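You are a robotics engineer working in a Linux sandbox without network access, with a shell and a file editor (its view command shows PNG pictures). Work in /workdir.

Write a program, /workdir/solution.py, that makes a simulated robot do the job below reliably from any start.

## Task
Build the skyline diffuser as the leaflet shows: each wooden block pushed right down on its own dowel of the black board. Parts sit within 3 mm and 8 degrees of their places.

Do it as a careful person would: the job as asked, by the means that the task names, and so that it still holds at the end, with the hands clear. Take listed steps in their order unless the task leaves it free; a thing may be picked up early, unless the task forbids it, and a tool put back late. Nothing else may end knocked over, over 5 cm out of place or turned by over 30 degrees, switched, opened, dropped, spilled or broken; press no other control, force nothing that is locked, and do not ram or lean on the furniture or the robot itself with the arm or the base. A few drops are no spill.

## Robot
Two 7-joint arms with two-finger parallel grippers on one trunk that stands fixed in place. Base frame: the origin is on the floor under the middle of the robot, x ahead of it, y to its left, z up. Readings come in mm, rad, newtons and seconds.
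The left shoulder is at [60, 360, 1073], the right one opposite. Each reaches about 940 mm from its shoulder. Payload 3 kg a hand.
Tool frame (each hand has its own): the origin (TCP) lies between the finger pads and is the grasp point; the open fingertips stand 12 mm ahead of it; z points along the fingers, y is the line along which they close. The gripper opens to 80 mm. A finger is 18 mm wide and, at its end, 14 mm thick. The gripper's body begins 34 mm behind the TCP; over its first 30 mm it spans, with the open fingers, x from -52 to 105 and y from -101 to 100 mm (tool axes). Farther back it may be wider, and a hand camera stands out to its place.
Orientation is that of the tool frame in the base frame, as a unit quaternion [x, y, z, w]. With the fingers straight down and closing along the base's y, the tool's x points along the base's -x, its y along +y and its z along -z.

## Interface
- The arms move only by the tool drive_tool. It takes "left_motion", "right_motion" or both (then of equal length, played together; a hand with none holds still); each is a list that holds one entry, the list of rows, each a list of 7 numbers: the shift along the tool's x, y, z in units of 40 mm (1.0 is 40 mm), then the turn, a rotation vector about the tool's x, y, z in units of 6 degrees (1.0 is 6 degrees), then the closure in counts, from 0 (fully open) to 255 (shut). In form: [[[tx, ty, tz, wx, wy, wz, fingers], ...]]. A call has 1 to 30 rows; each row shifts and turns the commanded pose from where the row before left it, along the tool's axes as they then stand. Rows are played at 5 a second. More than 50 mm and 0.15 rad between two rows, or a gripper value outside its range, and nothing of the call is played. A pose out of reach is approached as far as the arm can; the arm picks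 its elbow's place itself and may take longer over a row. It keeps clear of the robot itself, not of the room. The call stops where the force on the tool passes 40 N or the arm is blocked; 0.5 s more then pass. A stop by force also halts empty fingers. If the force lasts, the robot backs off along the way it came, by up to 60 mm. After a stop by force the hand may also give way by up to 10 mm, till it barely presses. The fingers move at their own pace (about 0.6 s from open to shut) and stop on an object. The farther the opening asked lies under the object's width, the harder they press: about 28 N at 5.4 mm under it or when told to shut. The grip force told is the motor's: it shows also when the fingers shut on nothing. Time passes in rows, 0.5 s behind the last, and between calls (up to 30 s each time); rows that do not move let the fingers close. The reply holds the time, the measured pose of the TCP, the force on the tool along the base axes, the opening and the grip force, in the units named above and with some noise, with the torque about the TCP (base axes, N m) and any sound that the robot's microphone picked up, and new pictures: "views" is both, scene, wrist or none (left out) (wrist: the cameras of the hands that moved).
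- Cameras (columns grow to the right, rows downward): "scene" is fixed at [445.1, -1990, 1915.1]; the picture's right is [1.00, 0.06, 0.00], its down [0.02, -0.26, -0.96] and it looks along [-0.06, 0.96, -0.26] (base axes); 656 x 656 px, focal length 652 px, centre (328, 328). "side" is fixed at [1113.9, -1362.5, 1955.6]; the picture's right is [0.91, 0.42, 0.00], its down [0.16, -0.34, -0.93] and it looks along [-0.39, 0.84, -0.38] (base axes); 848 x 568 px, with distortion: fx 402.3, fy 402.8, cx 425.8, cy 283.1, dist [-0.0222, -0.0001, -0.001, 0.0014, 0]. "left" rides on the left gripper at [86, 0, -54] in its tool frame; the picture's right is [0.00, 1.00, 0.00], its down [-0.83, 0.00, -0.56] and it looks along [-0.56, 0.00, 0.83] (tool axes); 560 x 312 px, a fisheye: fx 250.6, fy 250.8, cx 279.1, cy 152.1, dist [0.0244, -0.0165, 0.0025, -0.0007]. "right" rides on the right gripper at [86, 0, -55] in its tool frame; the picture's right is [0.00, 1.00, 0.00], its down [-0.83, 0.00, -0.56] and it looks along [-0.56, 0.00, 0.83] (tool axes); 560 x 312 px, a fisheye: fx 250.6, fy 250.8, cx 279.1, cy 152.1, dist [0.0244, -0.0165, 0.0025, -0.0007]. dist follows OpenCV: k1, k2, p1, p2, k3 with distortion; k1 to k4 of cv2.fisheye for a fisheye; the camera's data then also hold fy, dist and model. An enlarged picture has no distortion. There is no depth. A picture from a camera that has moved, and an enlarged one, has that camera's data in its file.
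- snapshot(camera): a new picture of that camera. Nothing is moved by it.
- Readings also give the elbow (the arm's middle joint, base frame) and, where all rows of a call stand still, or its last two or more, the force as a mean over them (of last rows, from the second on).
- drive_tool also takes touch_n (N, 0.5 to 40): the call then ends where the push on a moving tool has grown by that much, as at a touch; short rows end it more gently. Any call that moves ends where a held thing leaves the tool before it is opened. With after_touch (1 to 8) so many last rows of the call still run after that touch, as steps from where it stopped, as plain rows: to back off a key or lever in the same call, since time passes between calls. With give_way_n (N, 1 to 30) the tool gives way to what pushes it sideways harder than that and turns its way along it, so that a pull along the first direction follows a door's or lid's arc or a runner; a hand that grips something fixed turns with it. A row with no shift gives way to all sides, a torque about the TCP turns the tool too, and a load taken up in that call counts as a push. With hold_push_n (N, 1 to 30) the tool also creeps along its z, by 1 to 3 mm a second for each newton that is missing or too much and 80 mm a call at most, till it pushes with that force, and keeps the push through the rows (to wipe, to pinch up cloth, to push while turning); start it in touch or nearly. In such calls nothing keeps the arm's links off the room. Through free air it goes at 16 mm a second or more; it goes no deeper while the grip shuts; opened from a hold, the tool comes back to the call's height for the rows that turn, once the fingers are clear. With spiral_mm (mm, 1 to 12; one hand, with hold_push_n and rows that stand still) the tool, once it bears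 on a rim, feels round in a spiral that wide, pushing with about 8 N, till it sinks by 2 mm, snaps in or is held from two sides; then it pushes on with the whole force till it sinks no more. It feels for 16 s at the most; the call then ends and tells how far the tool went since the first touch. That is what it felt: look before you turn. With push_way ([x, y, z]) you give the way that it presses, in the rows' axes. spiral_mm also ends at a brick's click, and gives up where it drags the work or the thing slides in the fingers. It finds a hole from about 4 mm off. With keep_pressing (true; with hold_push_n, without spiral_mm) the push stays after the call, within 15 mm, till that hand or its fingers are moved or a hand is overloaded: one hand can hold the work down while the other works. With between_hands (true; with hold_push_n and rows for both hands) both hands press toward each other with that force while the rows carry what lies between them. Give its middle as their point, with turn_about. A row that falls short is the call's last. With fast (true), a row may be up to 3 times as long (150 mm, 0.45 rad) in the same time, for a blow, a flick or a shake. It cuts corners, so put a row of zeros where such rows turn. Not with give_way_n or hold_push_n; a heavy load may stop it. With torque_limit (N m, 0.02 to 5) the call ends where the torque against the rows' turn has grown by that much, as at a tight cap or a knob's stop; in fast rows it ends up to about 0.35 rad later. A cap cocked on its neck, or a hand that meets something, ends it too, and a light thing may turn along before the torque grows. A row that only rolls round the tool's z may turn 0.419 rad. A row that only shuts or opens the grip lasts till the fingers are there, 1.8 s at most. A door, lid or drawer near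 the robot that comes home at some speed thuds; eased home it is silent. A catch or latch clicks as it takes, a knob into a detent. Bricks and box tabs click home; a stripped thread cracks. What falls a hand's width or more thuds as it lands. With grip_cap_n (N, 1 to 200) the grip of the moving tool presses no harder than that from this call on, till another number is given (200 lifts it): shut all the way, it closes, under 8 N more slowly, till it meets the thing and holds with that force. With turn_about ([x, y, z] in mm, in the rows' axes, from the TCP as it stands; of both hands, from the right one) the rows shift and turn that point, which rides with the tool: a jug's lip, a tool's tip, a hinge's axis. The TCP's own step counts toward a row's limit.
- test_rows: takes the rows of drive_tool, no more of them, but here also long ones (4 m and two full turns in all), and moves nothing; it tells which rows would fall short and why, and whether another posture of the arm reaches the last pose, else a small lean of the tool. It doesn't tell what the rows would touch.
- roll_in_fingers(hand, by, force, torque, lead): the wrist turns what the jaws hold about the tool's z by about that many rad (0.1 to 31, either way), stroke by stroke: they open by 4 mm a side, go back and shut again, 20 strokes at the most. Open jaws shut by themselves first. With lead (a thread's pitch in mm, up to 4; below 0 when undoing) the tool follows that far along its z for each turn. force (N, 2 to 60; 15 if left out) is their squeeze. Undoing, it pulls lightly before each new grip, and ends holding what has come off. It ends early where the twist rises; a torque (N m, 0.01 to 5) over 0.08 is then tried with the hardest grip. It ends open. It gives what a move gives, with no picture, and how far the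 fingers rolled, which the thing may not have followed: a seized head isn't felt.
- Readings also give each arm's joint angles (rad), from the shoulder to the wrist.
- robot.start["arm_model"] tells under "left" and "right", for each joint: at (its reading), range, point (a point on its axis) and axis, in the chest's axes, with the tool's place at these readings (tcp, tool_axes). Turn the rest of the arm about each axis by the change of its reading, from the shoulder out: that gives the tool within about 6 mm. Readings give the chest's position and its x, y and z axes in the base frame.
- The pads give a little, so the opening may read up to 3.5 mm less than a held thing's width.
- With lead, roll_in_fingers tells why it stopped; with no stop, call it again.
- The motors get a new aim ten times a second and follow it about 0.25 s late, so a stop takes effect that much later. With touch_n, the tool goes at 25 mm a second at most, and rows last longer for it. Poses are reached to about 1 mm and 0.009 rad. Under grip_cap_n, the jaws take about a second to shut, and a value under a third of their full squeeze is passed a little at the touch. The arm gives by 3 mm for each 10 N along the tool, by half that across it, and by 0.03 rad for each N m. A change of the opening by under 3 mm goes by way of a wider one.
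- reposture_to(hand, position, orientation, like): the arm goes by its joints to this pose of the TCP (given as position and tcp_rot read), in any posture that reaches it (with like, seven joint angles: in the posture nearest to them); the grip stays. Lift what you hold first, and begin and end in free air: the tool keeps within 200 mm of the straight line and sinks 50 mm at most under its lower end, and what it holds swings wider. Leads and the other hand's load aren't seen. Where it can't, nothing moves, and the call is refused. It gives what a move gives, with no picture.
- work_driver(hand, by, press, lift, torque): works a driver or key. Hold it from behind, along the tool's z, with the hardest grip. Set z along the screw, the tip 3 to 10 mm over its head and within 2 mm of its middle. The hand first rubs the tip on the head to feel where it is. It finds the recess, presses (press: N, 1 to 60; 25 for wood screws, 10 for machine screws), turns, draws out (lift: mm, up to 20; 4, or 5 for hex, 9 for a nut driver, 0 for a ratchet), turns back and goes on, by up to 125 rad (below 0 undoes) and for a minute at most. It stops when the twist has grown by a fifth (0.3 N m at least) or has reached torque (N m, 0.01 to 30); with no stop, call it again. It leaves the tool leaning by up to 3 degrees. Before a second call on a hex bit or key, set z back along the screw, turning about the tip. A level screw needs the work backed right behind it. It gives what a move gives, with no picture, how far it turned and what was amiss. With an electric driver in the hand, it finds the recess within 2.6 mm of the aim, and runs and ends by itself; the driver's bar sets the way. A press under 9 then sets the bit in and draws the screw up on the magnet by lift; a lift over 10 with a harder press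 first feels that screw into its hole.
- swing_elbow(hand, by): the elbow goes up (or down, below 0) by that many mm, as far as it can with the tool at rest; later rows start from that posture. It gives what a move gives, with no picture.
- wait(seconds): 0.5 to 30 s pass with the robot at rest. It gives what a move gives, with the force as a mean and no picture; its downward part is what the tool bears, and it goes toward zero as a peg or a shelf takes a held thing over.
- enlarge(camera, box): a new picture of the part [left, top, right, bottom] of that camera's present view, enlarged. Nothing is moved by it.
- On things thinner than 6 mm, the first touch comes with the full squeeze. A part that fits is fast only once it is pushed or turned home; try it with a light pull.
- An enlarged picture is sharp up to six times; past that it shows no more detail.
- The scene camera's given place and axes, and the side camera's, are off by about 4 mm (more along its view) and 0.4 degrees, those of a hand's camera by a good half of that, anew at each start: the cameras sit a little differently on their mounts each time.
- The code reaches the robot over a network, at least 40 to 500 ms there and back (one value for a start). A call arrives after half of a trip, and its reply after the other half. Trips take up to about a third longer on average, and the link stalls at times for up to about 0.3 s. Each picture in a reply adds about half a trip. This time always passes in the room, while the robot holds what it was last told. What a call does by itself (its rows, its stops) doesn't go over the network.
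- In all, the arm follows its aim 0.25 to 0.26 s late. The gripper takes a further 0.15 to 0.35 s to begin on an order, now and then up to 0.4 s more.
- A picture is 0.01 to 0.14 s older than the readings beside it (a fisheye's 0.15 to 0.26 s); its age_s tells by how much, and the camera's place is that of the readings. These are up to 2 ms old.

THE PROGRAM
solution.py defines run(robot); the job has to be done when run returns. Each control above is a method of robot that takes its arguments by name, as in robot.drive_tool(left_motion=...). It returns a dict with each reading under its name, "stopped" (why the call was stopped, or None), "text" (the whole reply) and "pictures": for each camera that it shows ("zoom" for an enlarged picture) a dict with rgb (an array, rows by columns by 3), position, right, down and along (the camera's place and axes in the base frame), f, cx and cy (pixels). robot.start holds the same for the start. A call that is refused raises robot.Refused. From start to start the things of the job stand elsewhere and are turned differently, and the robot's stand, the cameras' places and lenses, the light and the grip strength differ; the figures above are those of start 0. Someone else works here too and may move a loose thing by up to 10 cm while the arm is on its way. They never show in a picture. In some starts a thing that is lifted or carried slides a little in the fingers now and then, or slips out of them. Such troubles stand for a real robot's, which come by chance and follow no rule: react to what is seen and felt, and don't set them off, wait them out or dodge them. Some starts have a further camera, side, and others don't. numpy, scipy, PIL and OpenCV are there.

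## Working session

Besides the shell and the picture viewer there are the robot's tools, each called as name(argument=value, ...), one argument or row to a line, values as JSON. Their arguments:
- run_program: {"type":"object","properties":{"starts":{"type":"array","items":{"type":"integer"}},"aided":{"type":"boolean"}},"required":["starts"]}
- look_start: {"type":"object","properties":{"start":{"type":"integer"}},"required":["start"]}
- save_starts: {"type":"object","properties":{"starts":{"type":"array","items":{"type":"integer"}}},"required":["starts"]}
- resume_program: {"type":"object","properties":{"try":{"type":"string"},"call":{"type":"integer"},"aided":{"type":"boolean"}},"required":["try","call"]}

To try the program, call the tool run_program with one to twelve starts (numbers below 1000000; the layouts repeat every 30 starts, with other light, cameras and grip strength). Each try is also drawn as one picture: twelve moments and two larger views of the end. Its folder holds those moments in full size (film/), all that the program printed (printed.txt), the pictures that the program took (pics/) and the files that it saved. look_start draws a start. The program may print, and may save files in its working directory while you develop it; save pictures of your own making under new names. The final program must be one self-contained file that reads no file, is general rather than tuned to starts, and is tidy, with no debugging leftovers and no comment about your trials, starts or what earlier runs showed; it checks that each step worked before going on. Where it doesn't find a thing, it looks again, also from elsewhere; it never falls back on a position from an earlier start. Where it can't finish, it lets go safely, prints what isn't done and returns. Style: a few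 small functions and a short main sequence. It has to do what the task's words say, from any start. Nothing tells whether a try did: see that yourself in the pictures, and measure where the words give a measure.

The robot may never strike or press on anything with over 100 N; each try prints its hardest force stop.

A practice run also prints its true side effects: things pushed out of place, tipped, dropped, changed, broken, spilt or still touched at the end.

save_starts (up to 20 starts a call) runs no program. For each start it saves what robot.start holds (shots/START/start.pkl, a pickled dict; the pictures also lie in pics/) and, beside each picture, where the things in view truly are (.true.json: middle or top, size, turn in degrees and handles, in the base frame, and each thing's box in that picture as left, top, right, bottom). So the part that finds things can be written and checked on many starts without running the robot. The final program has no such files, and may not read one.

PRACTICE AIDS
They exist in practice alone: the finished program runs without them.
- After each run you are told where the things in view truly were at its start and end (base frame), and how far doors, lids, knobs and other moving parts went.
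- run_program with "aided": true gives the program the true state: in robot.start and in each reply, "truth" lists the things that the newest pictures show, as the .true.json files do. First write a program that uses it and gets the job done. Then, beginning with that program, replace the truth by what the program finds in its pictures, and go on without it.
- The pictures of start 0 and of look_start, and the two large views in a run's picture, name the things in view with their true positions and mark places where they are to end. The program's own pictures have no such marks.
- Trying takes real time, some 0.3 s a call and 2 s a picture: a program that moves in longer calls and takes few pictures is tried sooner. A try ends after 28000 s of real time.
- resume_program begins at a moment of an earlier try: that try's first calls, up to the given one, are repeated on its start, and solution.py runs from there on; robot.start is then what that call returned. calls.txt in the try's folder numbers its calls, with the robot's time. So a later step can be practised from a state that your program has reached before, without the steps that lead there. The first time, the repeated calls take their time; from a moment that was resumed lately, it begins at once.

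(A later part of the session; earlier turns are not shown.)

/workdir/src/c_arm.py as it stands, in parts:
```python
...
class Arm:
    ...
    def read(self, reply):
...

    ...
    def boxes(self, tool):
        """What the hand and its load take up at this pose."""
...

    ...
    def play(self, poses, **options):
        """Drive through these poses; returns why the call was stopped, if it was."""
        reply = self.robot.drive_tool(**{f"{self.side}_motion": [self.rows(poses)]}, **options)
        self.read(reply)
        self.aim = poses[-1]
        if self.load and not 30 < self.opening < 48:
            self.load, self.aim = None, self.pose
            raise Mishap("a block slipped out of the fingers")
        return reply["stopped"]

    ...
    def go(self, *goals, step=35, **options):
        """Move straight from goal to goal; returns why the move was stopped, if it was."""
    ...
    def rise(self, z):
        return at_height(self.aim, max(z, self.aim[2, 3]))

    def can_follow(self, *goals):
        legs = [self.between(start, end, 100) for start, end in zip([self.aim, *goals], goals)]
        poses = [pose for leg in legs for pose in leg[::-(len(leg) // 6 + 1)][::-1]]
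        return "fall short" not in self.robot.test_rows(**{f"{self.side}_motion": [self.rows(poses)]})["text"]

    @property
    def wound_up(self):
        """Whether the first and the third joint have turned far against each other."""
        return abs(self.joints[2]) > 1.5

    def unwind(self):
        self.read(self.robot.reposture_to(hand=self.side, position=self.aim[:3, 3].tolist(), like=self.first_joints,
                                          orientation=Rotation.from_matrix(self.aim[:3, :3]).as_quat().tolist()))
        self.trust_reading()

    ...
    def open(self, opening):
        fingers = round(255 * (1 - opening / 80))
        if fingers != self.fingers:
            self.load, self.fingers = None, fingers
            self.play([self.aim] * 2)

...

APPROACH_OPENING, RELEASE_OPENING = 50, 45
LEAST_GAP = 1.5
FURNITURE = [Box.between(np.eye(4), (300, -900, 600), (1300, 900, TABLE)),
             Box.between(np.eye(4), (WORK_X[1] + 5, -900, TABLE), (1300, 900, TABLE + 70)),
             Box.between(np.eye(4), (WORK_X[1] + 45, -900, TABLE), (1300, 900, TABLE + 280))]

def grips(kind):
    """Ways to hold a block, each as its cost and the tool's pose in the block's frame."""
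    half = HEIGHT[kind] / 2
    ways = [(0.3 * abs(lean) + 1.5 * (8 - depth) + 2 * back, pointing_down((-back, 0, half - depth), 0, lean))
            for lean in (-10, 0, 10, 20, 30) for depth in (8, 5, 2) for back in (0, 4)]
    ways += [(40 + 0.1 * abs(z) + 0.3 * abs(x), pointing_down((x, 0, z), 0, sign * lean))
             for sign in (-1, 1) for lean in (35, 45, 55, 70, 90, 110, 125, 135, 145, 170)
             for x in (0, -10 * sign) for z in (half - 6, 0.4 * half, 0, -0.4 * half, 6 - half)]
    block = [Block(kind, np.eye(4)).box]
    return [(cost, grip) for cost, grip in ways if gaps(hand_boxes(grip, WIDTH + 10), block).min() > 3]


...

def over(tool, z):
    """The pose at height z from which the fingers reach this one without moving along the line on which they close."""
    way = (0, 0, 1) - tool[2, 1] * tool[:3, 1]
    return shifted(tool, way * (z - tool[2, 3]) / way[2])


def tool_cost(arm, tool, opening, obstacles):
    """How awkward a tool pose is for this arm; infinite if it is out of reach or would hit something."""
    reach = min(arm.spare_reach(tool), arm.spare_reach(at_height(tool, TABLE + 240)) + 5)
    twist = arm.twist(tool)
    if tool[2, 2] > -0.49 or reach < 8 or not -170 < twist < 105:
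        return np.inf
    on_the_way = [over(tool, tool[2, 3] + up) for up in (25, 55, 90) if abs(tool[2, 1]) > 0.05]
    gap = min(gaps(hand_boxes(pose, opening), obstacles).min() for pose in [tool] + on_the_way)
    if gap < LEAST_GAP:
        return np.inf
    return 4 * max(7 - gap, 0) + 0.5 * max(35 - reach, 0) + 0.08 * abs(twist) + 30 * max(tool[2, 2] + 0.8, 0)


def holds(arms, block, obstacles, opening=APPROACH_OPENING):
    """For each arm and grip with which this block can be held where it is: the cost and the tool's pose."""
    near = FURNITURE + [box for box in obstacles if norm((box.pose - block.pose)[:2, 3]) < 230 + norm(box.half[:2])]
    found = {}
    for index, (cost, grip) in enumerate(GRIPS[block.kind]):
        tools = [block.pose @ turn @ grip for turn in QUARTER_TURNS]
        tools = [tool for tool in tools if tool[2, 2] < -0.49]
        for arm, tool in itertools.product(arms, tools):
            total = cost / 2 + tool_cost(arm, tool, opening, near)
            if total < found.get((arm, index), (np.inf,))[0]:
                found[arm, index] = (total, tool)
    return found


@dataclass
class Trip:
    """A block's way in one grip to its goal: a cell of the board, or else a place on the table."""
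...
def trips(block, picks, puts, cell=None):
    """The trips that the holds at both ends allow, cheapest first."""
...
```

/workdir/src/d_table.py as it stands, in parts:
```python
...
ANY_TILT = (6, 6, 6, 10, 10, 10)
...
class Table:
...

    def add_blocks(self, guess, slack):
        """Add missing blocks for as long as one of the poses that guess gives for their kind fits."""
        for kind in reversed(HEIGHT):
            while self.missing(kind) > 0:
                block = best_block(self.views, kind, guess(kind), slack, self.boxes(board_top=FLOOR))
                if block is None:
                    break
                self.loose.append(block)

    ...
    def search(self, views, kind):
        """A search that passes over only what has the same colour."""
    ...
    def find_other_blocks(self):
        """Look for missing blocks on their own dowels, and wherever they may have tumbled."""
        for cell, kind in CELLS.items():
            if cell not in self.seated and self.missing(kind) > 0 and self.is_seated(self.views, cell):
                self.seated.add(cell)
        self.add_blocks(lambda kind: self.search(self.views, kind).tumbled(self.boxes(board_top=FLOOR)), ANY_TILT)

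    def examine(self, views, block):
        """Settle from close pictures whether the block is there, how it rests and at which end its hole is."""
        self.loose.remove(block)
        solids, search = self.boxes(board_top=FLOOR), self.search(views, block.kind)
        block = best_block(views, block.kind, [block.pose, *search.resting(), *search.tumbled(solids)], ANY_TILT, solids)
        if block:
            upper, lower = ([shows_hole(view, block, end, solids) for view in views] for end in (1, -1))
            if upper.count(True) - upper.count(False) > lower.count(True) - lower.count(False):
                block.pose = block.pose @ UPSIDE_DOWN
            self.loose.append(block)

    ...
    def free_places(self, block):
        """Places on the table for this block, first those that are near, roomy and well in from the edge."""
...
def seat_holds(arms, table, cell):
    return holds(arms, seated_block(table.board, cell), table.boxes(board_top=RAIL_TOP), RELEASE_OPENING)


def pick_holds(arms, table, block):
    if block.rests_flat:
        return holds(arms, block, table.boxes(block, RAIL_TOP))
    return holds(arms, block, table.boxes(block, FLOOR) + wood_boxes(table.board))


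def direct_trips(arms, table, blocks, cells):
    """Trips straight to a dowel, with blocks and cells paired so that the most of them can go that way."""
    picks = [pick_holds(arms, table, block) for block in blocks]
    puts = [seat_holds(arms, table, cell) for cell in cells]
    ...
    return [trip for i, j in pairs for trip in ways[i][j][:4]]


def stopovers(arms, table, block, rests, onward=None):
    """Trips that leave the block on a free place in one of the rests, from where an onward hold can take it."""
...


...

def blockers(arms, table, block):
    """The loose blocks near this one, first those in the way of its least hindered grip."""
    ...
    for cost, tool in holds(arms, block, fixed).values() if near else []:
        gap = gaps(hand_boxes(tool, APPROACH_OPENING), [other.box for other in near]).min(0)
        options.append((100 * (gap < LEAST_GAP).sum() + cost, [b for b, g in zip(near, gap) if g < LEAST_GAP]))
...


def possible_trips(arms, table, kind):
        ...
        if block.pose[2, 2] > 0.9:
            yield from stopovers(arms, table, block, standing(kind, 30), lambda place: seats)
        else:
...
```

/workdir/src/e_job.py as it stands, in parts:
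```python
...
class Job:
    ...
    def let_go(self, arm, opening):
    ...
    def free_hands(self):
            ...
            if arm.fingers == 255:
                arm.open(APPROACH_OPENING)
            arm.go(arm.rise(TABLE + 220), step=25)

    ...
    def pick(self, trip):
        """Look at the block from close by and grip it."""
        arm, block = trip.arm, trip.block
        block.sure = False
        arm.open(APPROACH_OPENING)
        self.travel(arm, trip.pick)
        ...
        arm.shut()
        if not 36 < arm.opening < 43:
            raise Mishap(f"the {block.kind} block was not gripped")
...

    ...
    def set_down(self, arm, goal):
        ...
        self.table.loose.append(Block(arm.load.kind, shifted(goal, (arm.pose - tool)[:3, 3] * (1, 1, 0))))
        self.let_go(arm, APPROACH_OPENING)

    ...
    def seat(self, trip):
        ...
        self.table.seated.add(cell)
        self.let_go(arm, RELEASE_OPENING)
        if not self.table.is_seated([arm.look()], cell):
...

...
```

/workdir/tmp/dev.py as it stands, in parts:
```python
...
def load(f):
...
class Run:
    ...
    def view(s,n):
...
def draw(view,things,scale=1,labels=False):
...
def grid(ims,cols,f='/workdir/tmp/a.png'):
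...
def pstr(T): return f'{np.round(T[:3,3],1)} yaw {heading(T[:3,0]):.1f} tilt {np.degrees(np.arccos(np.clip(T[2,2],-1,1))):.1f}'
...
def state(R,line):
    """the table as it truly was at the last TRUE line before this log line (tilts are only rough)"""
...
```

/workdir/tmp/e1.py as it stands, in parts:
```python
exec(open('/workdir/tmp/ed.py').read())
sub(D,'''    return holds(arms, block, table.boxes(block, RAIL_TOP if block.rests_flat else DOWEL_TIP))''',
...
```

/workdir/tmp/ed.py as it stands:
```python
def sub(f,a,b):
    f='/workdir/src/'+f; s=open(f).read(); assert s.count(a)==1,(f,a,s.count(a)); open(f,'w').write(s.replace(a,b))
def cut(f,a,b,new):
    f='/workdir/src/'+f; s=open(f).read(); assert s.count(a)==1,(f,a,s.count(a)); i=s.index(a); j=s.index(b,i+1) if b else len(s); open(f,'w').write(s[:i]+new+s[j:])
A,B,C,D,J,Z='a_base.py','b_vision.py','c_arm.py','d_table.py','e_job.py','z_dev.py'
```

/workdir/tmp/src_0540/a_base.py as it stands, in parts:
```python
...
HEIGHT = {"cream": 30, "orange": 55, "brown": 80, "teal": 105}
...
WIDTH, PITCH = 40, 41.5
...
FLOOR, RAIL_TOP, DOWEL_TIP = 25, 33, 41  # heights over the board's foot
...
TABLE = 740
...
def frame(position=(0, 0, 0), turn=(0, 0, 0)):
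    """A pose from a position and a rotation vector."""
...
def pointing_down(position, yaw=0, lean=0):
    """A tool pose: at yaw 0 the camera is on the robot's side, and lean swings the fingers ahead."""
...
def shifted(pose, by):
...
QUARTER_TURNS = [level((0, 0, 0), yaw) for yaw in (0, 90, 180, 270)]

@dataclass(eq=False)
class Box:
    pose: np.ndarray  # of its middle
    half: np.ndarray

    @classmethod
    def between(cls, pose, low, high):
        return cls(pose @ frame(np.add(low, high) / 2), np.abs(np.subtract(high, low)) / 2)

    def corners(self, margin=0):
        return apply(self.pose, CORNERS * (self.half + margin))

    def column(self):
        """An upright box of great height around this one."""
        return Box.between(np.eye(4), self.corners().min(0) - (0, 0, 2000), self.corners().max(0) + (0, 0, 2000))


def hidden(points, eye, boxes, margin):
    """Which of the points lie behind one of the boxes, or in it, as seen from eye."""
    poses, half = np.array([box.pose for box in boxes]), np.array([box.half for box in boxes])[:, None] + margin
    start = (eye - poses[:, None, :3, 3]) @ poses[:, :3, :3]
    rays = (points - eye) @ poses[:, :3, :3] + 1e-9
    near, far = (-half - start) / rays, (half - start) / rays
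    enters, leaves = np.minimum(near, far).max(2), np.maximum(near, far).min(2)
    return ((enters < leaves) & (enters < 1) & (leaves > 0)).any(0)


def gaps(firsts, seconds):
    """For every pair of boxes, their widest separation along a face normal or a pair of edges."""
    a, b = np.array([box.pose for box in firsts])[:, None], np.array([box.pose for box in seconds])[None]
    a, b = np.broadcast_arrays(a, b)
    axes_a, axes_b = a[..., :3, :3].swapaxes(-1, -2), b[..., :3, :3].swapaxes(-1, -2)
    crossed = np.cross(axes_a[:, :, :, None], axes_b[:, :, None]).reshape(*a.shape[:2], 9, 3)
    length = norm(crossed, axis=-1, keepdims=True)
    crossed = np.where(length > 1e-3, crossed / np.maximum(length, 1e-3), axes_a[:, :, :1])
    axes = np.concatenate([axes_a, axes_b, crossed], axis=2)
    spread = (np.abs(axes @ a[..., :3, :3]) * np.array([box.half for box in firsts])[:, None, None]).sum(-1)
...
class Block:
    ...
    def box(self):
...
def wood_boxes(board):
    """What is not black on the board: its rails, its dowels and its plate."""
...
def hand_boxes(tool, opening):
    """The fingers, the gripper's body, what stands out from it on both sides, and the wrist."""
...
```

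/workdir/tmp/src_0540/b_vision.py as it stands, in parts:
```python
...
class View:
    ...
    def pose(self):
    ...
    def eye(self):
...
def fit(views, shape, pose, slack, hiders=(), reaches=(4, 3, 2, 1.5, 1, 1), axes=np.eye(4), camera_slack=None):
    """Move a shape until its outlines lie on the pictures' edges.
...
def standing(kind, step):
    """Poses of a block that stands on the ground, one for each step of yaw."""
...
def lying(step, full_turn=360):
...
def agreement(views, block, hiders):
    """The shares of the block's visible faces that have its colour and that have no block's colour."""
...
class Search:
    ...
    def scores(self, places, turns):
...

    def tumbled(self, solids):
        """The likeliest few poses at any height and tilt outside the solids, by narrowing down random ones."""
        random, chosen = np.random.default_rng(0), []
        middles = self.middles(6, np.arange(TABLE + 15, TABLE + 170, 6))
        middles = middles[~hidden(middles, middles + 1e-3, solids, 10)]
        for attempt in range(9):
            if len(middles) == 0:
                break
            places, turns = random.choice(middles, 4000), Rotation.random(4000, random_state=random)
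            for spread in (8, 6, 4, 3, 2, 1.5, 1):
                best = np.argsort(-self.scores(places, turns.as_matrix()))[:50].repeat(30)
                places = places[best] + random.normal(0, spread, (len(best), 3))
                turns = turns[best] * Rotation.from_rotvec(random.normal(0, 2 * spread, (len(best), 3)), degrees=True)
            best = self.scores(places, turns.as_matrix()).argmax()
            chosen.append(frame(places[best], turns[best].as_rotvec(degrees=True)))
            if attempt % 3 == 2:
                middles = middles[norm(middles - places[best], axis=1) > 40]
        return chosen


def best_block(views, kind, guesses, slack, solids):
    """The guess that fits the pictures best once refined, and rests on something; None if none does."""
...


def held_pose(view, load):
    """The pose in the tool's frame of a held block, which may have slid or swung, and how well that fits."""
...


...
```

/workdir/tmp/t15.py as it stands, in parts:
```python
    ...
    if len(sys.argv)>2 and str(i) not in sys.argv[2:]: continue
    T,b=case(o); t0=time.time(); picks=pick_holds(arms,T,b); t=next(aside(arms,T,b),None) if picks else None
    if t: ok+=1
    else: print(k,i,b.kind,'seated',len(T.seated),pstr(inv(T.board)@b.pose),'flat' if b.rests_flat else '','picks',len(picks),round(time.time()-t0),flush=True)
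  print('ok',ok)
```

```bash
cd /workdir; export OMP_NUM_THREADS=1 OPENBLAS_NUM_THREADS=1
cat > tmp/e2.py <<'E'
exec(open('/workdir/tmp/ed.py').read())
sub(A,'''    @property
    def shape(self):''','''    def width_in(self, tool):
        """Its width between the fingers of a hand in this pose."""
        return 2 * self.half[np.abs(tool[:3, 1] @ self.pose[:3, :3]).argmax()]

    @property
    def shape(self):''')
sub(C,"if self.load and not 30 < self.opening < 48:","if self.load and abs(self.opening - self.load.width_in(np.eye(4))) > 9:")
sub(C,'''APPROACH_OPENING, RELEASE_OPENING = 50, 45
''','''PLAY, SEAT_PLAY = 10, 5  # how much wider than a block the fingers open, on the table and on the board
''')
cut(C,"def grips(kind):","def over(",'''@dataclass(eq=False)
class Grip:
    cost: float
    pose: np.ndarray  # of the tool, in the block's frame


def fitting(kind, grips):
    block = Block(kind, np.eye(4))
    return [grip for grip in grips if gaps(hand_boxes(grip.pose, block.width_in(grip.pose) + PLAY), [block.box]).min() > 3]


def firm_grips(kind):
    """Ways to hold a block across: by its top, or else from any side."""
    half = HEIGHT[kind] / 2
    grips = [Grip(0.3 * abs(lean) + 1.5 * (8 - depth) + 2 * back, pointing_down((-back, 0, half - depth), 0, lean))
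             for lean in (-10, 0, 10, 20, 30) for depth in (8, 5, 2) for back in (0, 4)]
    grips += [Grip(40 + 0.1 * abs(z) + 0.3 * abs(x), pointing_down((x, 0, z), 0, sign * lean))
              for sign in (-1, 1) for lean in (35, 45, 55, 70, 90, 110, 125, 135, 145, 170)
              for x in (0, -10 * sign) for z in (half - 6, 0.4 * half, 0, -0.4 * half, 6 - half)]
    return fitting(kind, grips)


def fingertip_grips(kind):
    """Ways to pinch a block where there is no room for a firm grip; a short one also by its two ends."""
    faces = [(np.eye(4), HEIGHT[kind] / 2, 360)]
    faces += [(frame(turn=(turn, 0, 0)), WIDTH / 2, 90) for turn in (-90, 90) if HEIGHT[kind] + PLAY < 80]
    return fitting(kind, [Grip(0.5 * abs(z) + 0.3 * abs(x), face @ pointing_down((x, 0, z), 0, lean) @ frame((0, 0, -12)))
                          for face, half, leans in faces for lean in range(0, leans, 15)
                          for x in (-14.5, 0, 14.5) for z in np.linspace(5.5 - half, half - 5.5, 5)])


FIRM_GRIPS = {kind: firm_grips(kind) for kind in HEIGHT}
FINGERTIP_GRIPS = {kind: fingertip_grips(kind) for kind in HEIGHT}


''')
cut(C,"def holds(arms","@dataclass\nclass Trip",'''def holds(arms, block, obstacles, grips=None, play=PLAY):
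    """For each arm and grip with which this block can be held where it is: the cost and the tool's pose."""
    near = FURNITURE + [box for box in obstacles if norm((box.pose - block.pose)[:2, 3]) < 230 + norm(box.half[:2])]
    found = {}
    for grip in grips or FIRM_GRIPS[block.kind]:
        tools = [block.pose @ turn @ grip.pose for turn in QUARTER_TURNS]
        for arm, tool in itertools.product(arms, [tool for tool in tools if tool[2, 2] < -0.49]):
            total = grip.cost / 2 + tool_cost(arm, tool, block.width_in(tool) + play, near)
            if total < found.get((arm, grip), (np.inf,))[0]:
                found[arm, grip] = (total, tool)
    return found


''')
sub(C,'''    if tool[2, 2] > -0.49 or reach < 8 or not''','''    if reach < 8 or not''')
sub(D,"table.boxes(board_top=RAIL_TOP), RELEASE_OPENING)","table.boxes(board_top=RAIL_TOP), play=SEAT_PLAY)")
cut(D,"def pick_holds(","def direct_trips(",'''def pick_holds(arms, table, block, grips=None):
    if block.rests_flat:
        return holds(arms, block, table.boxes(block, RAIL_TOP), grips)
    return holds(arms, block, table.boxes(block, FLOOR) + wood_boxes(table.board), grips)


''')
cut(D,"def stopovers(","def blockers(",'''def stopovers(arms, table, block, picks, rests, onward=None):
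    """Trips that leave the block on a free place in one of the rests, from where an onward hold can take it."""
    grips, obstacles = {grip for _, grip in picks}, table.boxes(block)
    for place in table.free_places(block)[:30:2] if picks else []:
        goals = onward(place) if onward else None
        found = []
        for resting in [Block(block.kind, shifted(rest, place)) for rest in rests]:
            ways = trips(block, picks, holds(arms, resting, obstacles, grips))[:2]
            if ways and (goals is None or not goals.isdisjoint(holds(arms, resting, obstacles))):
                found += ways
        yield from sorted(found, key=lambda trip: trip.cost)[:4]


def aside(arms, table, block):
    """Trips that get a block out of the way; it is stood on its hole if one grip can do that."""
    def standing_holds(place):
        return set(holds(arms, Block(block.kind, shifted(upright[0], place)), table.boxes(block)))

    upright = standing(block.kind, 30)
    for grips in (FIRM_GRIPS, FINGERTIP_GRIPS):
        picks = pick_holds(arms, table, block, grips[block.kind])
        yield from stopovers(arms, table, block, picks, upright)
        if block.pose[2, 2] < 0.9:
            yield from stopovers(arms, table, block, picks, lying(45), standing_holds)


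''')
sub(D,"hand_boxes(tool, APPROACH_OPENING)","hand_boxes(tool, WIDTH + PLAY)")
sub(D,"yield from stopovers(arms, table, block, standing(kind, 30), lambda place: seats)","yield from stopovers(arms, table, block, pick_holds(arms, table, block), standing(kind, 30), lambda _: seats)")
sub(C,'''        fingers = round(255 * (1 - opening / 80))''','''        fingers = round(255 * max(1 - opening / 80, 0))''')
sub(J,'''                arm.open(APPROACH_OPENING)
            arm.go(arm.rise(TABLE + 220), step=25)''','''                arm.open(arm.opening + PLAY)
            arm.go(arm.rise(TABLE + 220), step=25)''')
sub(J,'''        arm, block = trip.arm, trip.block
        block.sure = False
        arm.open(APPROACH_OPENING)''','''        arm, block, width = trip.arm, trip.block, trip.block.width_in(trip.pick)
        block.sure = False
        arm.open(width + PLAY)''')
sub(J,"if not 36 < arm.opening < 43:","if not -4 < arm.opening - width < 3:")
sub(J,"self.let_go(arm, APPROACH_OPENING)","self.let_go(arm, arm.load.width_in(np.eye(4)) + PLAY)")
sub(J,"self.let_go(arm, RELEASE_OPENING)","self.let_go(arm, WIDTH + SEAT_PLAY)")
sub(J,'''            arm.open(APPROACH_OPENING)
            arm.go(arm.rise(TABLE + 260)''','''            arm.open(arm.opening + PLAY)
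            arm.go(arm.rise(TABLE + 260)''')
E
python3 tmp/e2.py; grep -n "_OPENING\|GRIPS" src/*.py | grep -v "FIRM\|FINGERTIP"
sed -i 's/t=next(aside(arms,T,b),None) if picks else None/t=next(aside(arms,T,b),None); fp=len(pick_holds(arms,T,b,FINGERTIP_GRIPS[b.kind])) if not t else 0/; s/,len(picks),round/,len(picks),fp,round/' tmp/t15.py
python3 -c "
exec(open('tmp/dev.py').read()); print({k:(len(FIRM_GRIPS[k]),len(FINGERTIP_GRIPS[k])) for k in HEIGHT})"
time (python3 tmp/t15.py 0 > tmp/o0 &  python3 tmp/t15.py 1 > tmp/o1; wait); cat tmp/o0 tmp/o1
```

```text
{'cream': (222, 530), 'orange': (164, 456), 'brown': (138, 238), 'teal': (122, 204)}
0 2 teal seated 14 [-137.3   54.    20.1] yaw 132.0 tilt 89.9 flat picks 0 0 3
0 23 teal seated 11 [-10.5 124.9  20. ] yaw -91.7 tilt 90.0 flat picks 0 0 1
0 46 teal seated 14 [128.1 -23.   20.1] yaw 66.3 tilt 89.9 flat picks 0 0 0
ok 57
1 9 brown seated 7 [132.8  36.3  35.8] yaw -29.3 tilt 103.0  picks 0 0 4
1 26 teal seated 11 [  36.5 -129.2   20. ] yaw -90.2 tilt 90.0 flat picks 0 0 2
1 40 teal seated 13 [ -0.9 128.1  20.1] yaw -93.6 tilt 90.1 flat picks 0 0 2
ok 57
real	4m9.565s
user	7m42.787s
sys	0m1.139s
```

```bash
cd /workdir; export OMP_NUM_THREADS=1 OPENBLAS_NUM_THREADS=1; python3 tmp/t14.py; python3 tmp/t13.py 2>&1 | cut -c1-200 | grep -v "^   "; grep -h "FORCED" runs/015_*/log.txt | wc -l; for r in runs/015_*; do echo $r; grep -n "FORCED\|EXAMINED" $r/log.txt | cut -c1-170; done
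```

```text
10.411529302597046
[915.6 696.8 816.6] yaw 67.1 tilt 160.4 score 1.5 -> [913.9 696.7 815.9] yaw 67.6 tilt 160.1 share 0.13 [0.45, 0.01] gap 180.7
[913.4 695.3 827.6] yaw -115.1 tilt 144.9 score 1.5 -> [913.1 695.9 827.7] yaw -116.3 tilt 143.8 share 0.11 [0.4, 0.0] gap 179.5
[914.2 697.7 816.7] yaw 159.9 tilt 157.4 score 1.6 -> [912.  698.4 815.2] yaw 161.4 tilt 155.7 share 0.17 [0.44, 0.01] gap 178.0
[582.6 638.  822.6] yaw 12.6 tilt 39.5 score 1.4 -> [583.5 637.3 821.7] yaw 13.8 tilt 37.5 share 0.29 [0.93, 0.04] gap 138.2
[894.6 637.1 762.6] yaw 7.6 tilt 109.7 score 1.4 -> [896.  637.  763.6] yaw 8.3 tilt 109.2 share 0.22 [0.8, 0.08] gap 119.3
[884.5 658.6 857.3] yaw -19.0 tilt 57.8 score 1.4 -> [887.1 658.1 859.4] yaw -21.0 tilt 60.8 share 0.23 [0.51, 0.0] gap 134.5
[573.8 603.6 847.5] yaw -132.0 tilt 115.9 score 1.5 -> [574.7 604.8 847. ] yaw -132.6 tilt 117.7 share 0.20 [0.82, 0.07] gap 157.4
[583.3 611.9 839.5] yaw -136.6 tilt 46.5 score 1.4 -> [583.6 611.4 840. ] yaw -134.4 tilt 47.6 share 0.17 [0.82, 0.1] gap 153.1
[903.5 646.3 750.7] yaw -82.4 tilt 73.3 score 1.5 -> [904.6 647.2 753. ] yaw -82.2 tilt 72.6 share 0.32 [0.8, 0.06] gap 128.5
[588. -25. 791.] yaw 0.0 tilt 61.0 score 0.4 -> [587.1 -24.4 791.4] yaw -5.1 tilt 60.9 share 0.82 [1.0, 0.0] gap 0.8
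[588. -25. 791.] yaw 0.0 tilt 61.0 score -0.8 -> [585.9 -24.3 791.5] yaw 7.3 tilt 67.1 share 0.31 [0.85, 0.13] gap 1.4
015_start4 [721.9 -76.5 791.6] yaw -88.7 tilt 29.2 [-0.3 -0.4  0.9]
25 picks; free 45 [[650, -230], [650, -300], [650, -195], [650, 190], [620, -230], [620, -265], [680, -265], [680, 505], [800, 505], [680, -300], [740, 540], [620, -335], [680, -335], [680, -370], [68
Trip(cost=np.float64(24.739375027444133), arm=<__main__.FakeArm object at 0x7f7aa8ef02d0>, block=Block(kind='cream', pose=array([[  0. ,   1. ,  -0.3, 721.9],
015_start11 [855.9  -1.5 759.5] yaw -110.5 tilt 89.8 [-1.  -0.1  0. ]
0 picks; free 50 [[680, 225], [680, 260], [680, -265], [680, -300], [650, -230], [680, -335], [650, -265], [650, -195], [650, -300], [650, 330], [650, 365], [680, 190], [650, 400], [650, 435], [680, 4
Trip(cost=np.float64(34.68770887221895), arm=<__main__.FakeArm object at 0x7f7aa8feda90>, block=Block(kind='orange', pose=array([[ -0. ,   0.1,  -1. , 855.9],
20
runs/015_start10
101:EXAMINED brown [645.7 339.5 778.4] y-82.9 t11.7 -> 15 ('brown', '[646.6 348.2 780.4] y-84.6 t0.1', array([-0.,  0.,  1.]))
262:FORCED DROP orange at [ 679.6 -163.9  838.7]
293:EXAMINED orange [ 674.6 -148.5  768.7] y25.3 t0.3 -> 11 ('orange', '[ 673.1 -149.6  767.9] y-153.4 t0.3', array([0., 0., 1.]))
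327:FORCED DROP orange at [666.7 -61.  838.7]
379:EXAMINED orange [675.6 -40.  798.9] y-79.3 t56.0 -> 10 ('orange', '[674.4 -40.2 797.5] y10.2 t56.0', array([0.8, 0.2, 0.6]))
390:FORCED DROP orange at [ 678.4 -159.9  862.5]
438:EXAMINED orange [ 599.  -260.3  762.5] y-50.9 t89.8 -> 10 ('orange', '[ 598.6 -261.7  760.5] y-142.7 t89.9', array([-0.8,  0.6,  0. ]))
599:FORCED DROP teal at [702.2  74.1 914. ]
656:EXAMINED teal [713.8 194.6 766.3] y-177.7 t89.9 -> 4 ('teal', '[714.2 195.  765.3] y1.4 t89.6', array([-0.,  1., -0.]))
716:EXAMINED teal [713.9 195.  773.7] y138.1 t76.9 -> 4 ('teal', '[714.1 194.8 765.3] y1.9 t89.8', array([-0.,  1., -0.]))
771:EXAMINED teal [711.5 193.2 764.2] y89.9 t88.8 -> 4 ('teal', '[714.1 194.5 766. ] y2.0 t89.9', array([-0.,  1., -0.]))
825:EXAMINED teal [709.1 193.4 763.4] y4.8 t89.8 -> 4 ('teal', '[714.3 194.5 765. ] y-178.8 t89.6', array([-0.,  1., -0.]))
879:EXAMINED teal [710.  193.1 763.9] y13.3 t89.2 -> 4 ('teal', '[715.1 194.5 765. ] y1.6 t89.5', array([-0.,  1., -0.]))
runs/015_start11
193:FORCED DROP orange at [ 738.1 -167.9  838.7]
224:EXAMINED orange [ 742.5 -156.2  777.1] y35.9 t6.5 -> 11 ('orange', '[ 742.1 -156.7  776.6] y35.2 t7.7', array([0.1, 0. , 1. ]))
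248:FORCED DROP orange at [727.3  -6.8 838.7]
328:FORCED DROP orange at [ 717.7 -214.2  838.6]
380:EXAMINED orange [ 670.3 -208.5  761.5] y174.2 t89.4 -> 10 ('orange', '[ 670.3 -208.7  760.3] y152.5 t89.8', array([-1. , -0.1,  0. ]))
390:EXAMINED orange [854.7  -0.1 761.6] y129.1 t89.9 -> 10 ('orange', '[855.9  -1.5 759.5] y-110.5 t89.8', array([-1. , -0.1,  0. ]))
411:FORCED DROP orange at [ 680.  -300.   801.9]
457:EXAMINED orange [ 679.  -298.5  768.5] y29.9 t0.4 -> 10 ('orange', '[ 679.2 -298.8  768. ] y-150.2 t0.1', array([-0., -0.,  1.]))
runs/015_start16
131:FORCED DROP orange at [ 680. -195.  810.]
184:EXAMINED orange [ 734.4 -193.5  768.4] y3.1 t1.3 -> 13 ('orange', '[ 737.8 -195.9  769.9] y-178.5 t79.3', array([ 1. , -0. , -0.2]))
217:FORCED DROP cream at [727.1 -39.9 806.2]
272:FORCED DROP brown at [807.3 478.  800. ]
318:EXAMINED brown [809.  486.5 780.2] y8.3 t0.6 -> 12 ('brown', '[808.4 486.3 780.6] y8.8 t0.2', array([ 0., -0.,  1.]))
runs/015_start4
202:EXAMINED brown [668.6 360.8 780.9] y45.8 t0.1 -> 13 ('brown', '[669.3 360.8 780.3] y46.3 t0.0', array([ 0., -0.,  1.]))
209:EXAMINED cream [785.4 401.8 760.4] y87.5 t0.7 -> 13 ('cream', '[785.8 401.2 760.5] y88.5 t0.3', array([ 0., -0.,  1.]))
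248:FORCED DROP cream at [728.2 -68.4 833.9]
303:EXAMINED cream [722.5 -76.  792. ] y-89.6 t28.7 -> 12 ('cream', '[721.9 -76.5 791.6] y-88.8 t29.2', array([-0.3, -0.4,  0.9]))
runs/015_start6
107:FORCED DROP cream at [707.5 -17.6 826.2]
165:EXAMINED cream [684.5  11.  794.1] y87.9 t51.8 -> 14 ('cream', '[685.3  10.5 792.9] y-3.1 t20.8', array([-0. , -0.4,  0.9]))
278:FORCED DROP cream at [701.5 217.7 826.1]
309:EXAMINED cream [693.5 199.5 757.9] y89.2 t0.3 -> 12 ('cream', '[695.9 202.1 754.4] y90.0 t0.4', array([-0., -0.,  1.]))
373:EXAMINED orange [649.  294.6 768.2] y-0.4 t0.2 -> 11 ('orange', '[647.7 293.9 767.7] y0.3 t0.4', array([0., 0., 1.]))
436:FORCED DROP orange at [644.9  18.9 843. ]
489:EXAMINED orange [644.9  15.5 803.1] y-176.4 t8.7 -> 9 ('orange', '[645.5  14.7 801.8] y-177.1 t8.4', array([ 0. , -0.1,  1. ]))
523:FORCED DROP orange at [644.8  19.4 838.1]
576:EXAMINED orange [650.4  23.5 803.8] y89.1 t13.0 -> 9 ('orange', '[649.8  22.2 802.9] y89.7 t14.4', array([0.2, 0.2, 1. ]))
637:EXAMINED orange [ 691.  -199.2  760.1] y-10.5 t90.0 -> 9 ('orange', '[ 690.5 -200.1  760.5] y-120.8 t89.9', array([ 0., -1.,  0.]))
773:EXAMINED brown [846.5 235.6 786.2] y90.6 t0.5 -> 5 ('brown', '[847.2 236.4 785.1] y89.7 t0.1', array([-0., -0.,  1.]))
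runs/015_start7
109:FORCED DROP cream at [602.4  -2.9 828.6]
165:EXAMINED cream [603.6  -8.9 791.2] y-92.8 t25.6 -> 14 ('cream', '[604.4  -7.6 790.2] y86.8 t26.2', array([ 0.2, -0.4,  0.9]))
285:FORCED DROP cream at [727.4 -40.1 802.2]
runs/015_start9
114:EXAMINED cream [746.2 121.4 755. ] y10.0 t0.8 -> 15 ('cream', '[745.4 124.7 760.4] y11.8 t17.2', array([ 0.1, -0.3,  1. ]))
143:FORCED DROP cream at [645.8 111.4 812.1]
195:EXAMINED cream [644.4  93.9 787.8] y-91.2 t0.5 -> 15 ('cream', '[645.1  93.9 787.1] y-91.1 t0.2', array([-0., -0.,  1.]))
260:FORCED DROP cream at [620.9 -11.8 826.9]
```

View /workdir/tmp/a.png

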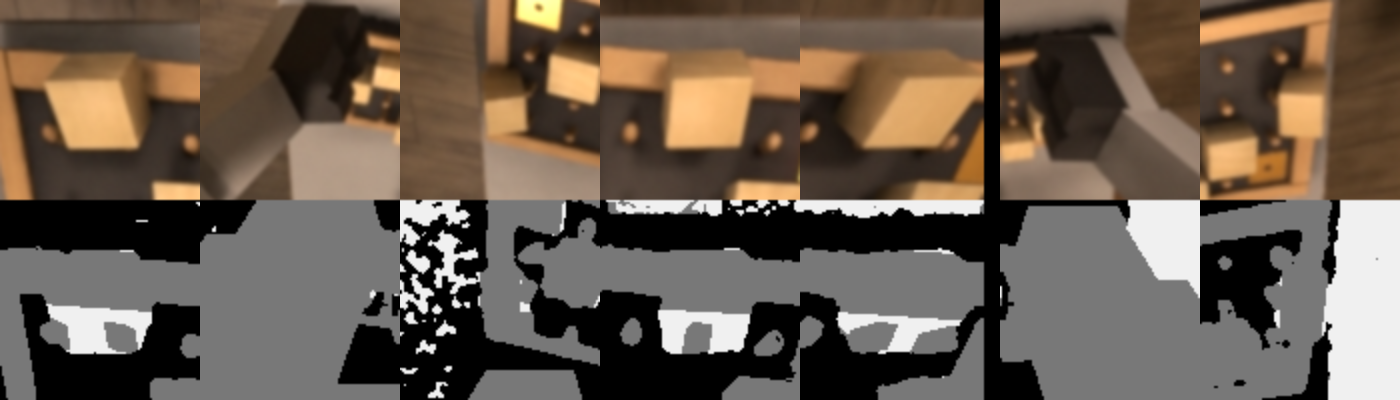

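```bash
cd /workdir; export OMP_NUM_THREADS=1 OPENBLAS_NUM_THREADS=1
cat > tmp/e3.py <<'E'
exec(open('/workdir/tmp/ed.py').read())
cut(B,"    def tumbled(self, solids):","def best_block(",'''    def tumbled(self, solids):
        """The likeliest few poses at any tilt on the solids, and on the table; each narrowed down from random ones."""
        random, reach = np.random.default_rng(len(self.views)), norm(Block(self.kind, np.eye(4)).half)
        middles = self.middles(6, np.arange(TABLE + 15, TABLE + 170, 6))
        inside, propped = (hidden(middles, middles + 1e-3, solids, margin) for margin in (10, reach + 10))
        for spots in (middles[propped & ~inside], middles[~propped & (middles[:, 2] < TABLE + reach + 10)]):
            for attempt in range(9):
                if len(spots) == 0:
                    break
                places, turns = random.choice(spots, 4000), Rotation.random(4000, random_state=random)
                for spread in (8, 6, 4, 3, 2, 1.5, 1):
                    best = np.argsort(-self.scores(places, turns.as_matrix()))[:50].repeat(30)
                    places = places[best] + random.normal(0, spread, (len(best), 3))
                    turns = turns[best] * Rotation.from_rotvec(random.normal(0, 2 * spread, (len(best), 3)), degrees=True)
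                best = self.scores(places, turns.as_matrix()).argmax()
                yield frame(places[best], turns[best].as_rotvec(degrees=True))
                if attempt % 3 == 2:
                    spots = spots[norm(spots - places[best], axis=1) > 40]


''')
E
python3 tmp/e3.py
cat > tmp/t16.py <<'E'
exec(open('/workdir/tmp/dev.py').read())
CASES=[('015_start9',None,'cream',(588,-25,791)),('015_start4',303,'cream',(722,-76,792)),('015_start6',165,'cream',(685,10,793)),('015_start7',165,'cream',(604,-8,790)),('015_start9',195,'cream',(645,94,787)),
('015_start10',379,'orange',(674,-40,797)),('015_start6',489,'orange',(645,15,802)),('015_start6',576,'orange',(650,22,803))]
def get(run,line,kind,at):
    R=Run(run); line=line or 500; T=state(R,line); b=min(T.loose,key=lambda b:norm(b.pose[:3,3]-at)); T.loose.remove(b)
    last=max(i for i,l in enumerate(R.log[:line]) if l.startswith('SURVEY'))
    ns=[int(m[1]) for l in R.log[:last] if (m:=re.search(r'look #(\d+)',l))][-14:]
    T.views=[R.view(n) for n in ns]; return R,T
if __name__=='__main__':
  for run,line,kind,at in CASES[int(sys.argv[1])::2]:
    R,T=get(run,line,kind,at); t0=time.time(); S=T.search(T.views,kind); solids=T.boxes(board_top=FLOOR); G=list(S.tumbled(solids)); t1=time.time()
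    print(run,kind,at,len(G),'t %.0f'%(t1-t0))
    for g in G:
        blk=Block(kind,g); P,s=fit(T.views,blk.shape,g,ANY_TILT,solids); blk.pose=P
        if norm(g[:3,3]-at)<40 or s>.45: print('   d %.0f'%norm(g[:3,3]-at),'score %.1f'%S.scores(g[None,:3,3],g[None,:3,:3])[0],'-> d %.0f'%norm(P[:3,3]-at),'share %.2f'%s,np.round(agreement(T.views,blk,solids),2).tolist(),'gap %.1f'%gaps([blk.box],solids).min())
E
(python3 tmp/t16.py 0 > tmp/o0 &  python3 tmp/t16.py 1 > tmp/o1; wait); cat tmp/o0 tmp/o1
```

```text
015_start9 cream (588, -25, 791) 18 t 25
   d 3 score 1.4 -> d 1 share 0.86 [0.99, 0.0] gap 0.8
   d 2 score 1.4 -> d 1 share 0.86 [0.99, 0.0] gap 0.8
   d 3 score 1.4 -> d 1 share 0.86 [0.99, 0.0] gap 0.8
   d 18 score 0.7 -> d 23 share 0.42 [0.88, 0.11] gap 17.0
   d 18 score 0.9 -> d 19 share 0.38 [0.91, 0.08] gap 13.6
015_start6 cream (685, 10, 793) 18 t 22
   d 5 score 4.9 -> d 4 share 0.59 [0.97, 0.01] gap 3.9
   d 4 score 4.7 -> d 2 share 0.52 [1.0, 0.0] gap 2.3
   d 4 score 4.7 -> d 5 share 0.59 [0.97, 0.01] gap 3.6
015_start9 cream (645, 94, 787) 18 t 19
   d 4 score 2.7 -> d 1 share 0.81 [0.99, 0.01] gap 7.6
   d 3 score 2.7 -> d 1 share 0.82 [0.99, 0.01] gap 7.5
   d 3 score 2.7 -> d 1 share 0.82 [1.0, 0.0] gap 7.5
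015_start6 orange (645, 15, 802) 18 t 20
   d 3 score 3.2 -> d 1 share 0.72 [0.91, 0.0] gap 2.4
   d 3 score 3.3 -> d 1 share 0.72 [0.91, 0.0] gap 2.4
   d 5 score 3.3 -> d 1 share 0.73 [0.91, 0.0] gap 2.5
   d 2 score 3.2 -> d 1 share 0.72 [0.91, 0.0] gap 2.4
   d 3 score 3.3 -> d 1 share 0.73 [0.91, 0.0] gap 2.5
   d 3 score 3.2 -> d 1 share 0.72 [0.91, 0.0] gap 2.4
   d 4 score 2.5 -> d 5 share 0.44 [0.8, 0.01] gap 6.0
   d 4 score 3.2 -> d 1 share 0.73 [0.91, 0.0] gap 2.4
   d 2 score 3.1 -> d 1 share 0.73 [0.91, 0.0] gap 2.4
015_start4 cream (722, -76, 792) 18 t 25
   d 3 score 3.6 -> d 1 share 0.85 [0.99, 0.0] gap 0.4
   d 1 score 3.7 -> d 1 share 0.85 [0.99, 0.0] gap 0.3
   d 0 score 3.8 -> d 1 share 0.85 [0.99, 0.0] gap 0.3
   d 227 score 0.8 -> d 228 share 0.48 [0.78, 0.07] gap 47.3
015_start7 cream (604, -8, 790) 18 t 22
   d 8 score 4.0 -> d 7 share 0.45 [0.88, 0.03] gap -7.8
   d 6 score 4.2 -> d 8 share 0.54 [0.98, 0.02] gap -0.4
   d 5 score 4.0 -> d 8 share 0.53 [0.98, 0.02] gap -0.5
   d 7 score 3.7 -> d 9 share 0.50 [0.97, 0.02] gap 3.1
   d 27 score 2.6 -> d 25 share 0.40 [0.89, 0.11] gap 7.0
   d 10 score 3.9 -> d 10 share 0.45 [0.94, 0.05] gap 5.1
   d 14 score 2.0 -> d 10 share 0.49 [0.95, 0.05] gap 3.3
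015_start10 orange (674, -40, 797) 18 t 19
   d 3 score 3.4 -> d 3 share 0.46 [0.88, 0.01] gap -0.3
   d 2 score 3.4 -> d 3 share 0.48 [0.86, 0.01] gap -0.3
   d 3 score 3.5 -> d 3 share 0.47 [0.86, 0.01] gap -0.3
   d 10 score 2.9 -> d 9 share 0.34 [0.78, 0.05] gap 5.5
   d 9 score 3.2 -> d 11 share 0.29 [0.81, 0.01] gap -5.4
   d 3 score 3.4 -> d 3 share 0.45 [0.86, 0.01] gap -0.1
   d 2 score 3.2 -> d 3 share 0.46 [0.87, 0.01] gap -0.2
   d 2 score 3.2 -> d 3 share 0.67 [0.89, 0.01] gap 1.7
   d 12 score 3.0 -> d 11 share 0.36 [0.82, 0.02] gap -6.7
   d 451 score -0.5 -> d 451 share 0.48 [0.15, 0.41] gap 183.3
   d 498 score -1.8 -> d 498 share 0.46 [0.08, 0.55] gap 41.9
015_start6 orange (650, 22, 803) 18 t 19
   d 7 score 3.4 -> d 2 share 0.73 [0.93, 0.0] gap 3.5
   d 5 score 3.4 -> d 4 share 0.38 [0.93, 0.01] gap 4.2
   d 4 score 3.5 -> d 3 share 0.42 [0.91, 0.01] gap 3.3
   d 4 score 3.4 -> d 2 share 0.74 [0.93, 0.0] gap 3.6
   d 4 score 2.9 -> d 3 share 0.40 [0.86, 0.06] gap 1.5
   d 10 score 3.1 -> d 13 share 0.42 [0.81, 0.05] gap 6.3
   d 14 score 3.0 -> d 1 share 0.68 [0.9, 0.0] gap 2.5
   d 11 score 2.9 -> d 8 share 0.38 [0.86, 0.05] gap 4.7
   d 11 score 2.8 -> d 10 share 0.34 [0.83, 0.09] gap -7.7
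   d 455 score -0.6 -> d 454 share 0.46 [0.22, 0.33] gap 175.5
   d 463 score -0.6 -> d 461 share 0.45 [0.1, 0.4] gap 178.7
   d 553 score -1.1 -> d 553 share 0.46 [0.17, 0.35] gap 67.5
```

```bash
cd /workdir; export OMP_NUM_THREADS=1 OPENBLAS_NUM_THREADS=1
cat > tmp/e4.py <<'E'
exec(open('/workdir/tmp/ed.py').read())
cut(B,"def best_block(","def held_pose(",'''def best_block(views, kind, guesses, slack, solids, retries=0):
    """The guess that fits the pictures best once refined, and rests on something; None if none does.

    Each retry starts a little off the best pose so far, to get past edges that only nearly fit.
    """
    def refine(pose):
        block = Block(kind, pose, sure=False)
        block.pose, share = fit(views, block.shape, pose, slack, solids)
        own, plain = agreement(views, block, solids)
        gap = gaps([block.box], solids).min()
        supported = gap > -5 and block.bottom > TABLE - 6 and (gap < 20 or block.bottom < TABLE + 12)
        if supported and own > 0.5 and plain < 0.25:
            found.append((share + 0.5 * (own - plain) + 0.05 * block.stands, share, block))
            found.sort(key=lambda result: -result[0])

    found = []
    for guess in guesses:
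        refine(guess)
    for offset in np.random.default_rng(0).normal(0, 1, (retries if found else 0, 2, 3)):
        refine(found[0][2].pose @ frame(2 * offset[0], 6 * offset[1]))
    return next((block for _, share, block in found if share > 0.45), None)


''')
sub(D,'''    def add_blocks(self, guess, slack):''','''    def add_blocks(self, guess, slack, retries=0):''')
sub(D,'''guess(kind), slack, self.boxes(board_top=FLOOR))''','''guess(kind), slack, self.boxes(board_top=FLOOR), retries)''')
sub(D,'''        self.add_blocks(lambda kind: self.search(self.views, kind).tumbled(self.boxes(board_top=FLOOR)), ANY_TILT)''',
'''        self.add_blocks(lambda kind: self.search(self.views, kind).tumbled(self.boxes(board_top=FLOOR)), ANY_TILT, 15)''')
sub(D,'''        block = best_block(views, block.kind, [block.pose, *search.resting(), *search.tumbled(solids)], ANY_TILT, solids)
''','''        guesses = [block.pose, *search.resting(), *search.tumbled(solids)]
        block = best_block(views, block.kind, guesses, ANY_TILT, solids, 15)
''')
E
python3 tmp/e4.py
cat > tmp/t17.py <<'E'
exec(open('/workdir/tmp/t16.py').read().split("if __name__")[0])
def rep(T,views):
    b=T.loose[-1]; s=T.boxes(b,FLOOR); return f'{b.kind} {pstr(b.pose)} share %.2f'%fit(views,b.shape,b.pose,(.1,)*6,s,(1,))[1]
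for run,line,kind,at in CASES[int(sys.argv[1])::2]:
    R,T=get(run,line,kind,at); t0=time.time(); n=len(T.loose); T.find_other_blocks(); print(run,at,len(T.loose)-n,rep(T,T.views),round(time.time()-t0))
    if line:
        ns=[int(m[1]) for l in R.log[:line] if (m:=re.search(r'look #(\d+)',l))][-3:]; V=[R.view(n) for n in ns]; t0=time.time(); T.examine(V,T.loose[-1]); print('     exam',rep(T,V),round(time.time()-t0),'| was',R.log[line-1].split('->')[1][:60])
E
(python3 tmp/t17.py 0 > tmp/o0 &  python3 tmp/t17.py 1 > tmp/o1; wait); cat tmp/o0 tmp/o1
```

```text
015_start9 (588, -25, 791) 1 cream [587.1 -24.8 791.3] yaw 90.0 tilt 119.2 share 0.86 28
015_start6 (685, 10, 793) 1 cream [687.1  13.9 792.2] yaw -2.1 tilt 101.9 share 0.59 31
     exam cream [685.5  14.  791. ] yaw -2.5 tilt 76.5 share 0.57 4 | was  14 ('cream', '[685.3  10.5 792.9] y-3.1 t20.8', array([-0. 
015_start9 (645, 94, 787) 1 cream [644.4  94.  787.8] yaw -91.1 tilt 0.5 share 0.82 32
     exam cream [645.1  93.9 787.1] yaw -91.1 tilt 0.2 share 0.95 6 | was  15 ('cream', '[645.1  93.9 787.1] y-91.1 t0.2', array([-0.,
015_start6 (645, 15, 802) 1 orange [644.9  15.4 803. ] yaw 3.7 tilt 171.4 share 0.74 27
     exam orange [645.5  14.7 801.8] yaw 2.9 tilt 8.4 share 0.83 6 | was  9 ('orange', '[645.5  14.7 801.8] y-177.1 t8.4', array([ 0.
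015_start4 (722, -76, 792) 1 cream [722.5 -76.1 791.9] yaw -6.8 tilt 151.6 share 0.86 30
     exam cream [721.9 -76.6 791.6] yaw -6.2 tilt 29.2 share 0.98 4 | was  12 ('cream', '[721.9 -76.5 791.6] y-88.8 t29.2', array([-0.
015_start7 (604, -8, 790) 1 cream [609.9 -11.3 793.6] yaw 110.1 tilt 80.0 share 0.54 31
     exam cream [604.4  -7.6 790.2] yaw 86.8 tilt 26.2 share 0.96 7 | was  14 ('cream', '[604.4  -7.6 790.2] y86.8 t26.2', array([ 0.2
015_start10 (674, -40, 797) 1 orange [675.6 -40.  798.9] yaw 100.5 tilt 123.5 share 0.68 32
     exam orange [674.4 -40.2 797.5] yaw 100.5 tilt 56.0 share 0.85 7 | was  10 ('orange', '[674.4 -40.2 797.5] y10.2 t56.0', array([0.8
015_start6 (650, 22, 803) 1 orange [648.9  23.6 804.4] yaw 89.6 tilt 15.6 share 0.77 27
     exam orange [649.6  22.4 803. ] yaw 88.9 tilt 14.8 share 0.82 4 | was  9 ('orange', '[649.8  22.2 802.9] y89.7 t14.4', array([0.2,
```

```bash
cd /workdir; export OMP_NUM_THREADS=1 OPENBLAS_NUM_THREADS=1
cat > tmp/e5.py <<'E'
exec(open('/workdir/tmp/ed.py').read())
sub(B,'''    for offset in np.random.default_rng(0).normal(0, 1, (retries if found else 0, 2, 3)):
        refine(found[0][2].pose @ frame(2 * offset[0], 6 * offset[1]))
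''','''    sides = itertools.cycle([(0, 0, 0)] + [(90, 0, 0), (0, 90, 0)] * (abs(HEIGHT[kind] - WIDTH) < 20))
    for (shift, turn), side in zip(np.random.default_rng(0).normal(0, 1, (retries if found else 0, 2, 3)), sides):
        refine(found[0][2].pose @ frame(2 * shift, 6 * turn) @ frame(turn=side))
''')
sub(B,'''    Each retry starts a little off the best pose so far, to get past edges that only nearly fit.''','''    Each retry starts a little off the best pose so far, and for a block that is nearly a cube also on another side.''')
sub(D,"ANY_TILT, 15)","ANY_TILT, 24)")
sub(D,"ANY_TILT, solids, 15)","ANY_TILT, solids, 45)")
E
python3 tmp/e5.py
cat > tmp/t18.py <<'E'
exec(open('/workdir/tmp/t17.py').read().split("for run,line,kind,at in CASES[int")[0])
ims=[]
for run,line,kind,at in (CASES[2],CASES[3]):
    R,T=get(run,line,kind,at); T.find_other_blocks(); print(rep(T,T.views))
    ns=[int(m[1]) for l in R.log[:line] if (m:=re.search(r'look #(\d+)',l))][-3:]; V=[R.view(n) for n in ns]; t0=time.time(); T.examine(V,T.loose[-1]); print('     exam',rep(T,V),round(time.time()-t0))
    b=T.loose[-1]
    for v in V: ims.append(cv2.resize(draw(v,[(b.shape,b.pose,T.boxes(b,FLOOR))]),(450,450)))
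grid(ims,3)
E
python3 tmp/t18.py; sed -n 165,200p runs/015_start6/log.txt | grep -v "   c" | cut -c1-200
```

```text
cream [684.2  10.9 793.8] yaw -2.7 tilt 159.6 share 0.73
     exam cream [685.3  10.5 792.9] yaw -3.2 tilt 20.7 share 0.94 12
cream [603.7  -8.9 791.1] yaw 1.8 tilt 154.7 share 0.84
     exam cream [604.4  -7.6 790.2] yaw 86.9 tilt 26.2 share 0.95 16
EXAMINED cream [684.5  11.  794.1] y87.9 t51.8 -> 14 ('cream', '[685.3  10.5 792.9] y-3.1 t20.8', array([-0. , -0.4,  0.9]))
TRIP right cream [685.3  10.5 792.9] y-3.1 t20.8 -> [ 650. -125.  755.] y-60.0 t0.0 cost 11 pick [685.1   7.  802.3] y-93.0 t20.8 put [ 650. -125.  765.] y-150.0 t0.0 cpu 119
  close True [685.6  10.8 794. ] y-2.9 t19.7 share 0.99 own 1.00 plain 0.00
  hole? 43 cream [685.6  10.8 794. ] y-2.9 t19.7 1 False
  close True [685.8  11.3 794. ] y-2.8 t20.0 share 0.98 own 0.89 plain 0.00
  held [-2.3  0.2 10.6] change [-1.1  0.2  0.3] [-0.2  0.3  0.2] share 1.00
TRIP right cream [ 650.2 -125.3  755. ] y-60.0 t0.0 -> (3, 2) cost 13 pick [ 650.2 -125.3  768. ] y-150.0 t0.0 put [601.7  61.1 793. ] y179.7 t0.0 cpu 124
  close True [ 650.1 -125.6  755. ] y-59.6 t0.0 share 0.96 own 1.00 plain 0.00
  close True [ 650.5 -125.3  755.8] y-60.9 t0.0 share 0.99 own 1.00 plain 0.00
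  held [-1.6  0.2 12.6] change [0.1 0.2 0.3] [ 0.4  0.1 -0.9] share 1.00
  board [666.   81.4 740. ] y-0.4 t0.0 share 1.00 moved [ 1.9 -0. ]
```

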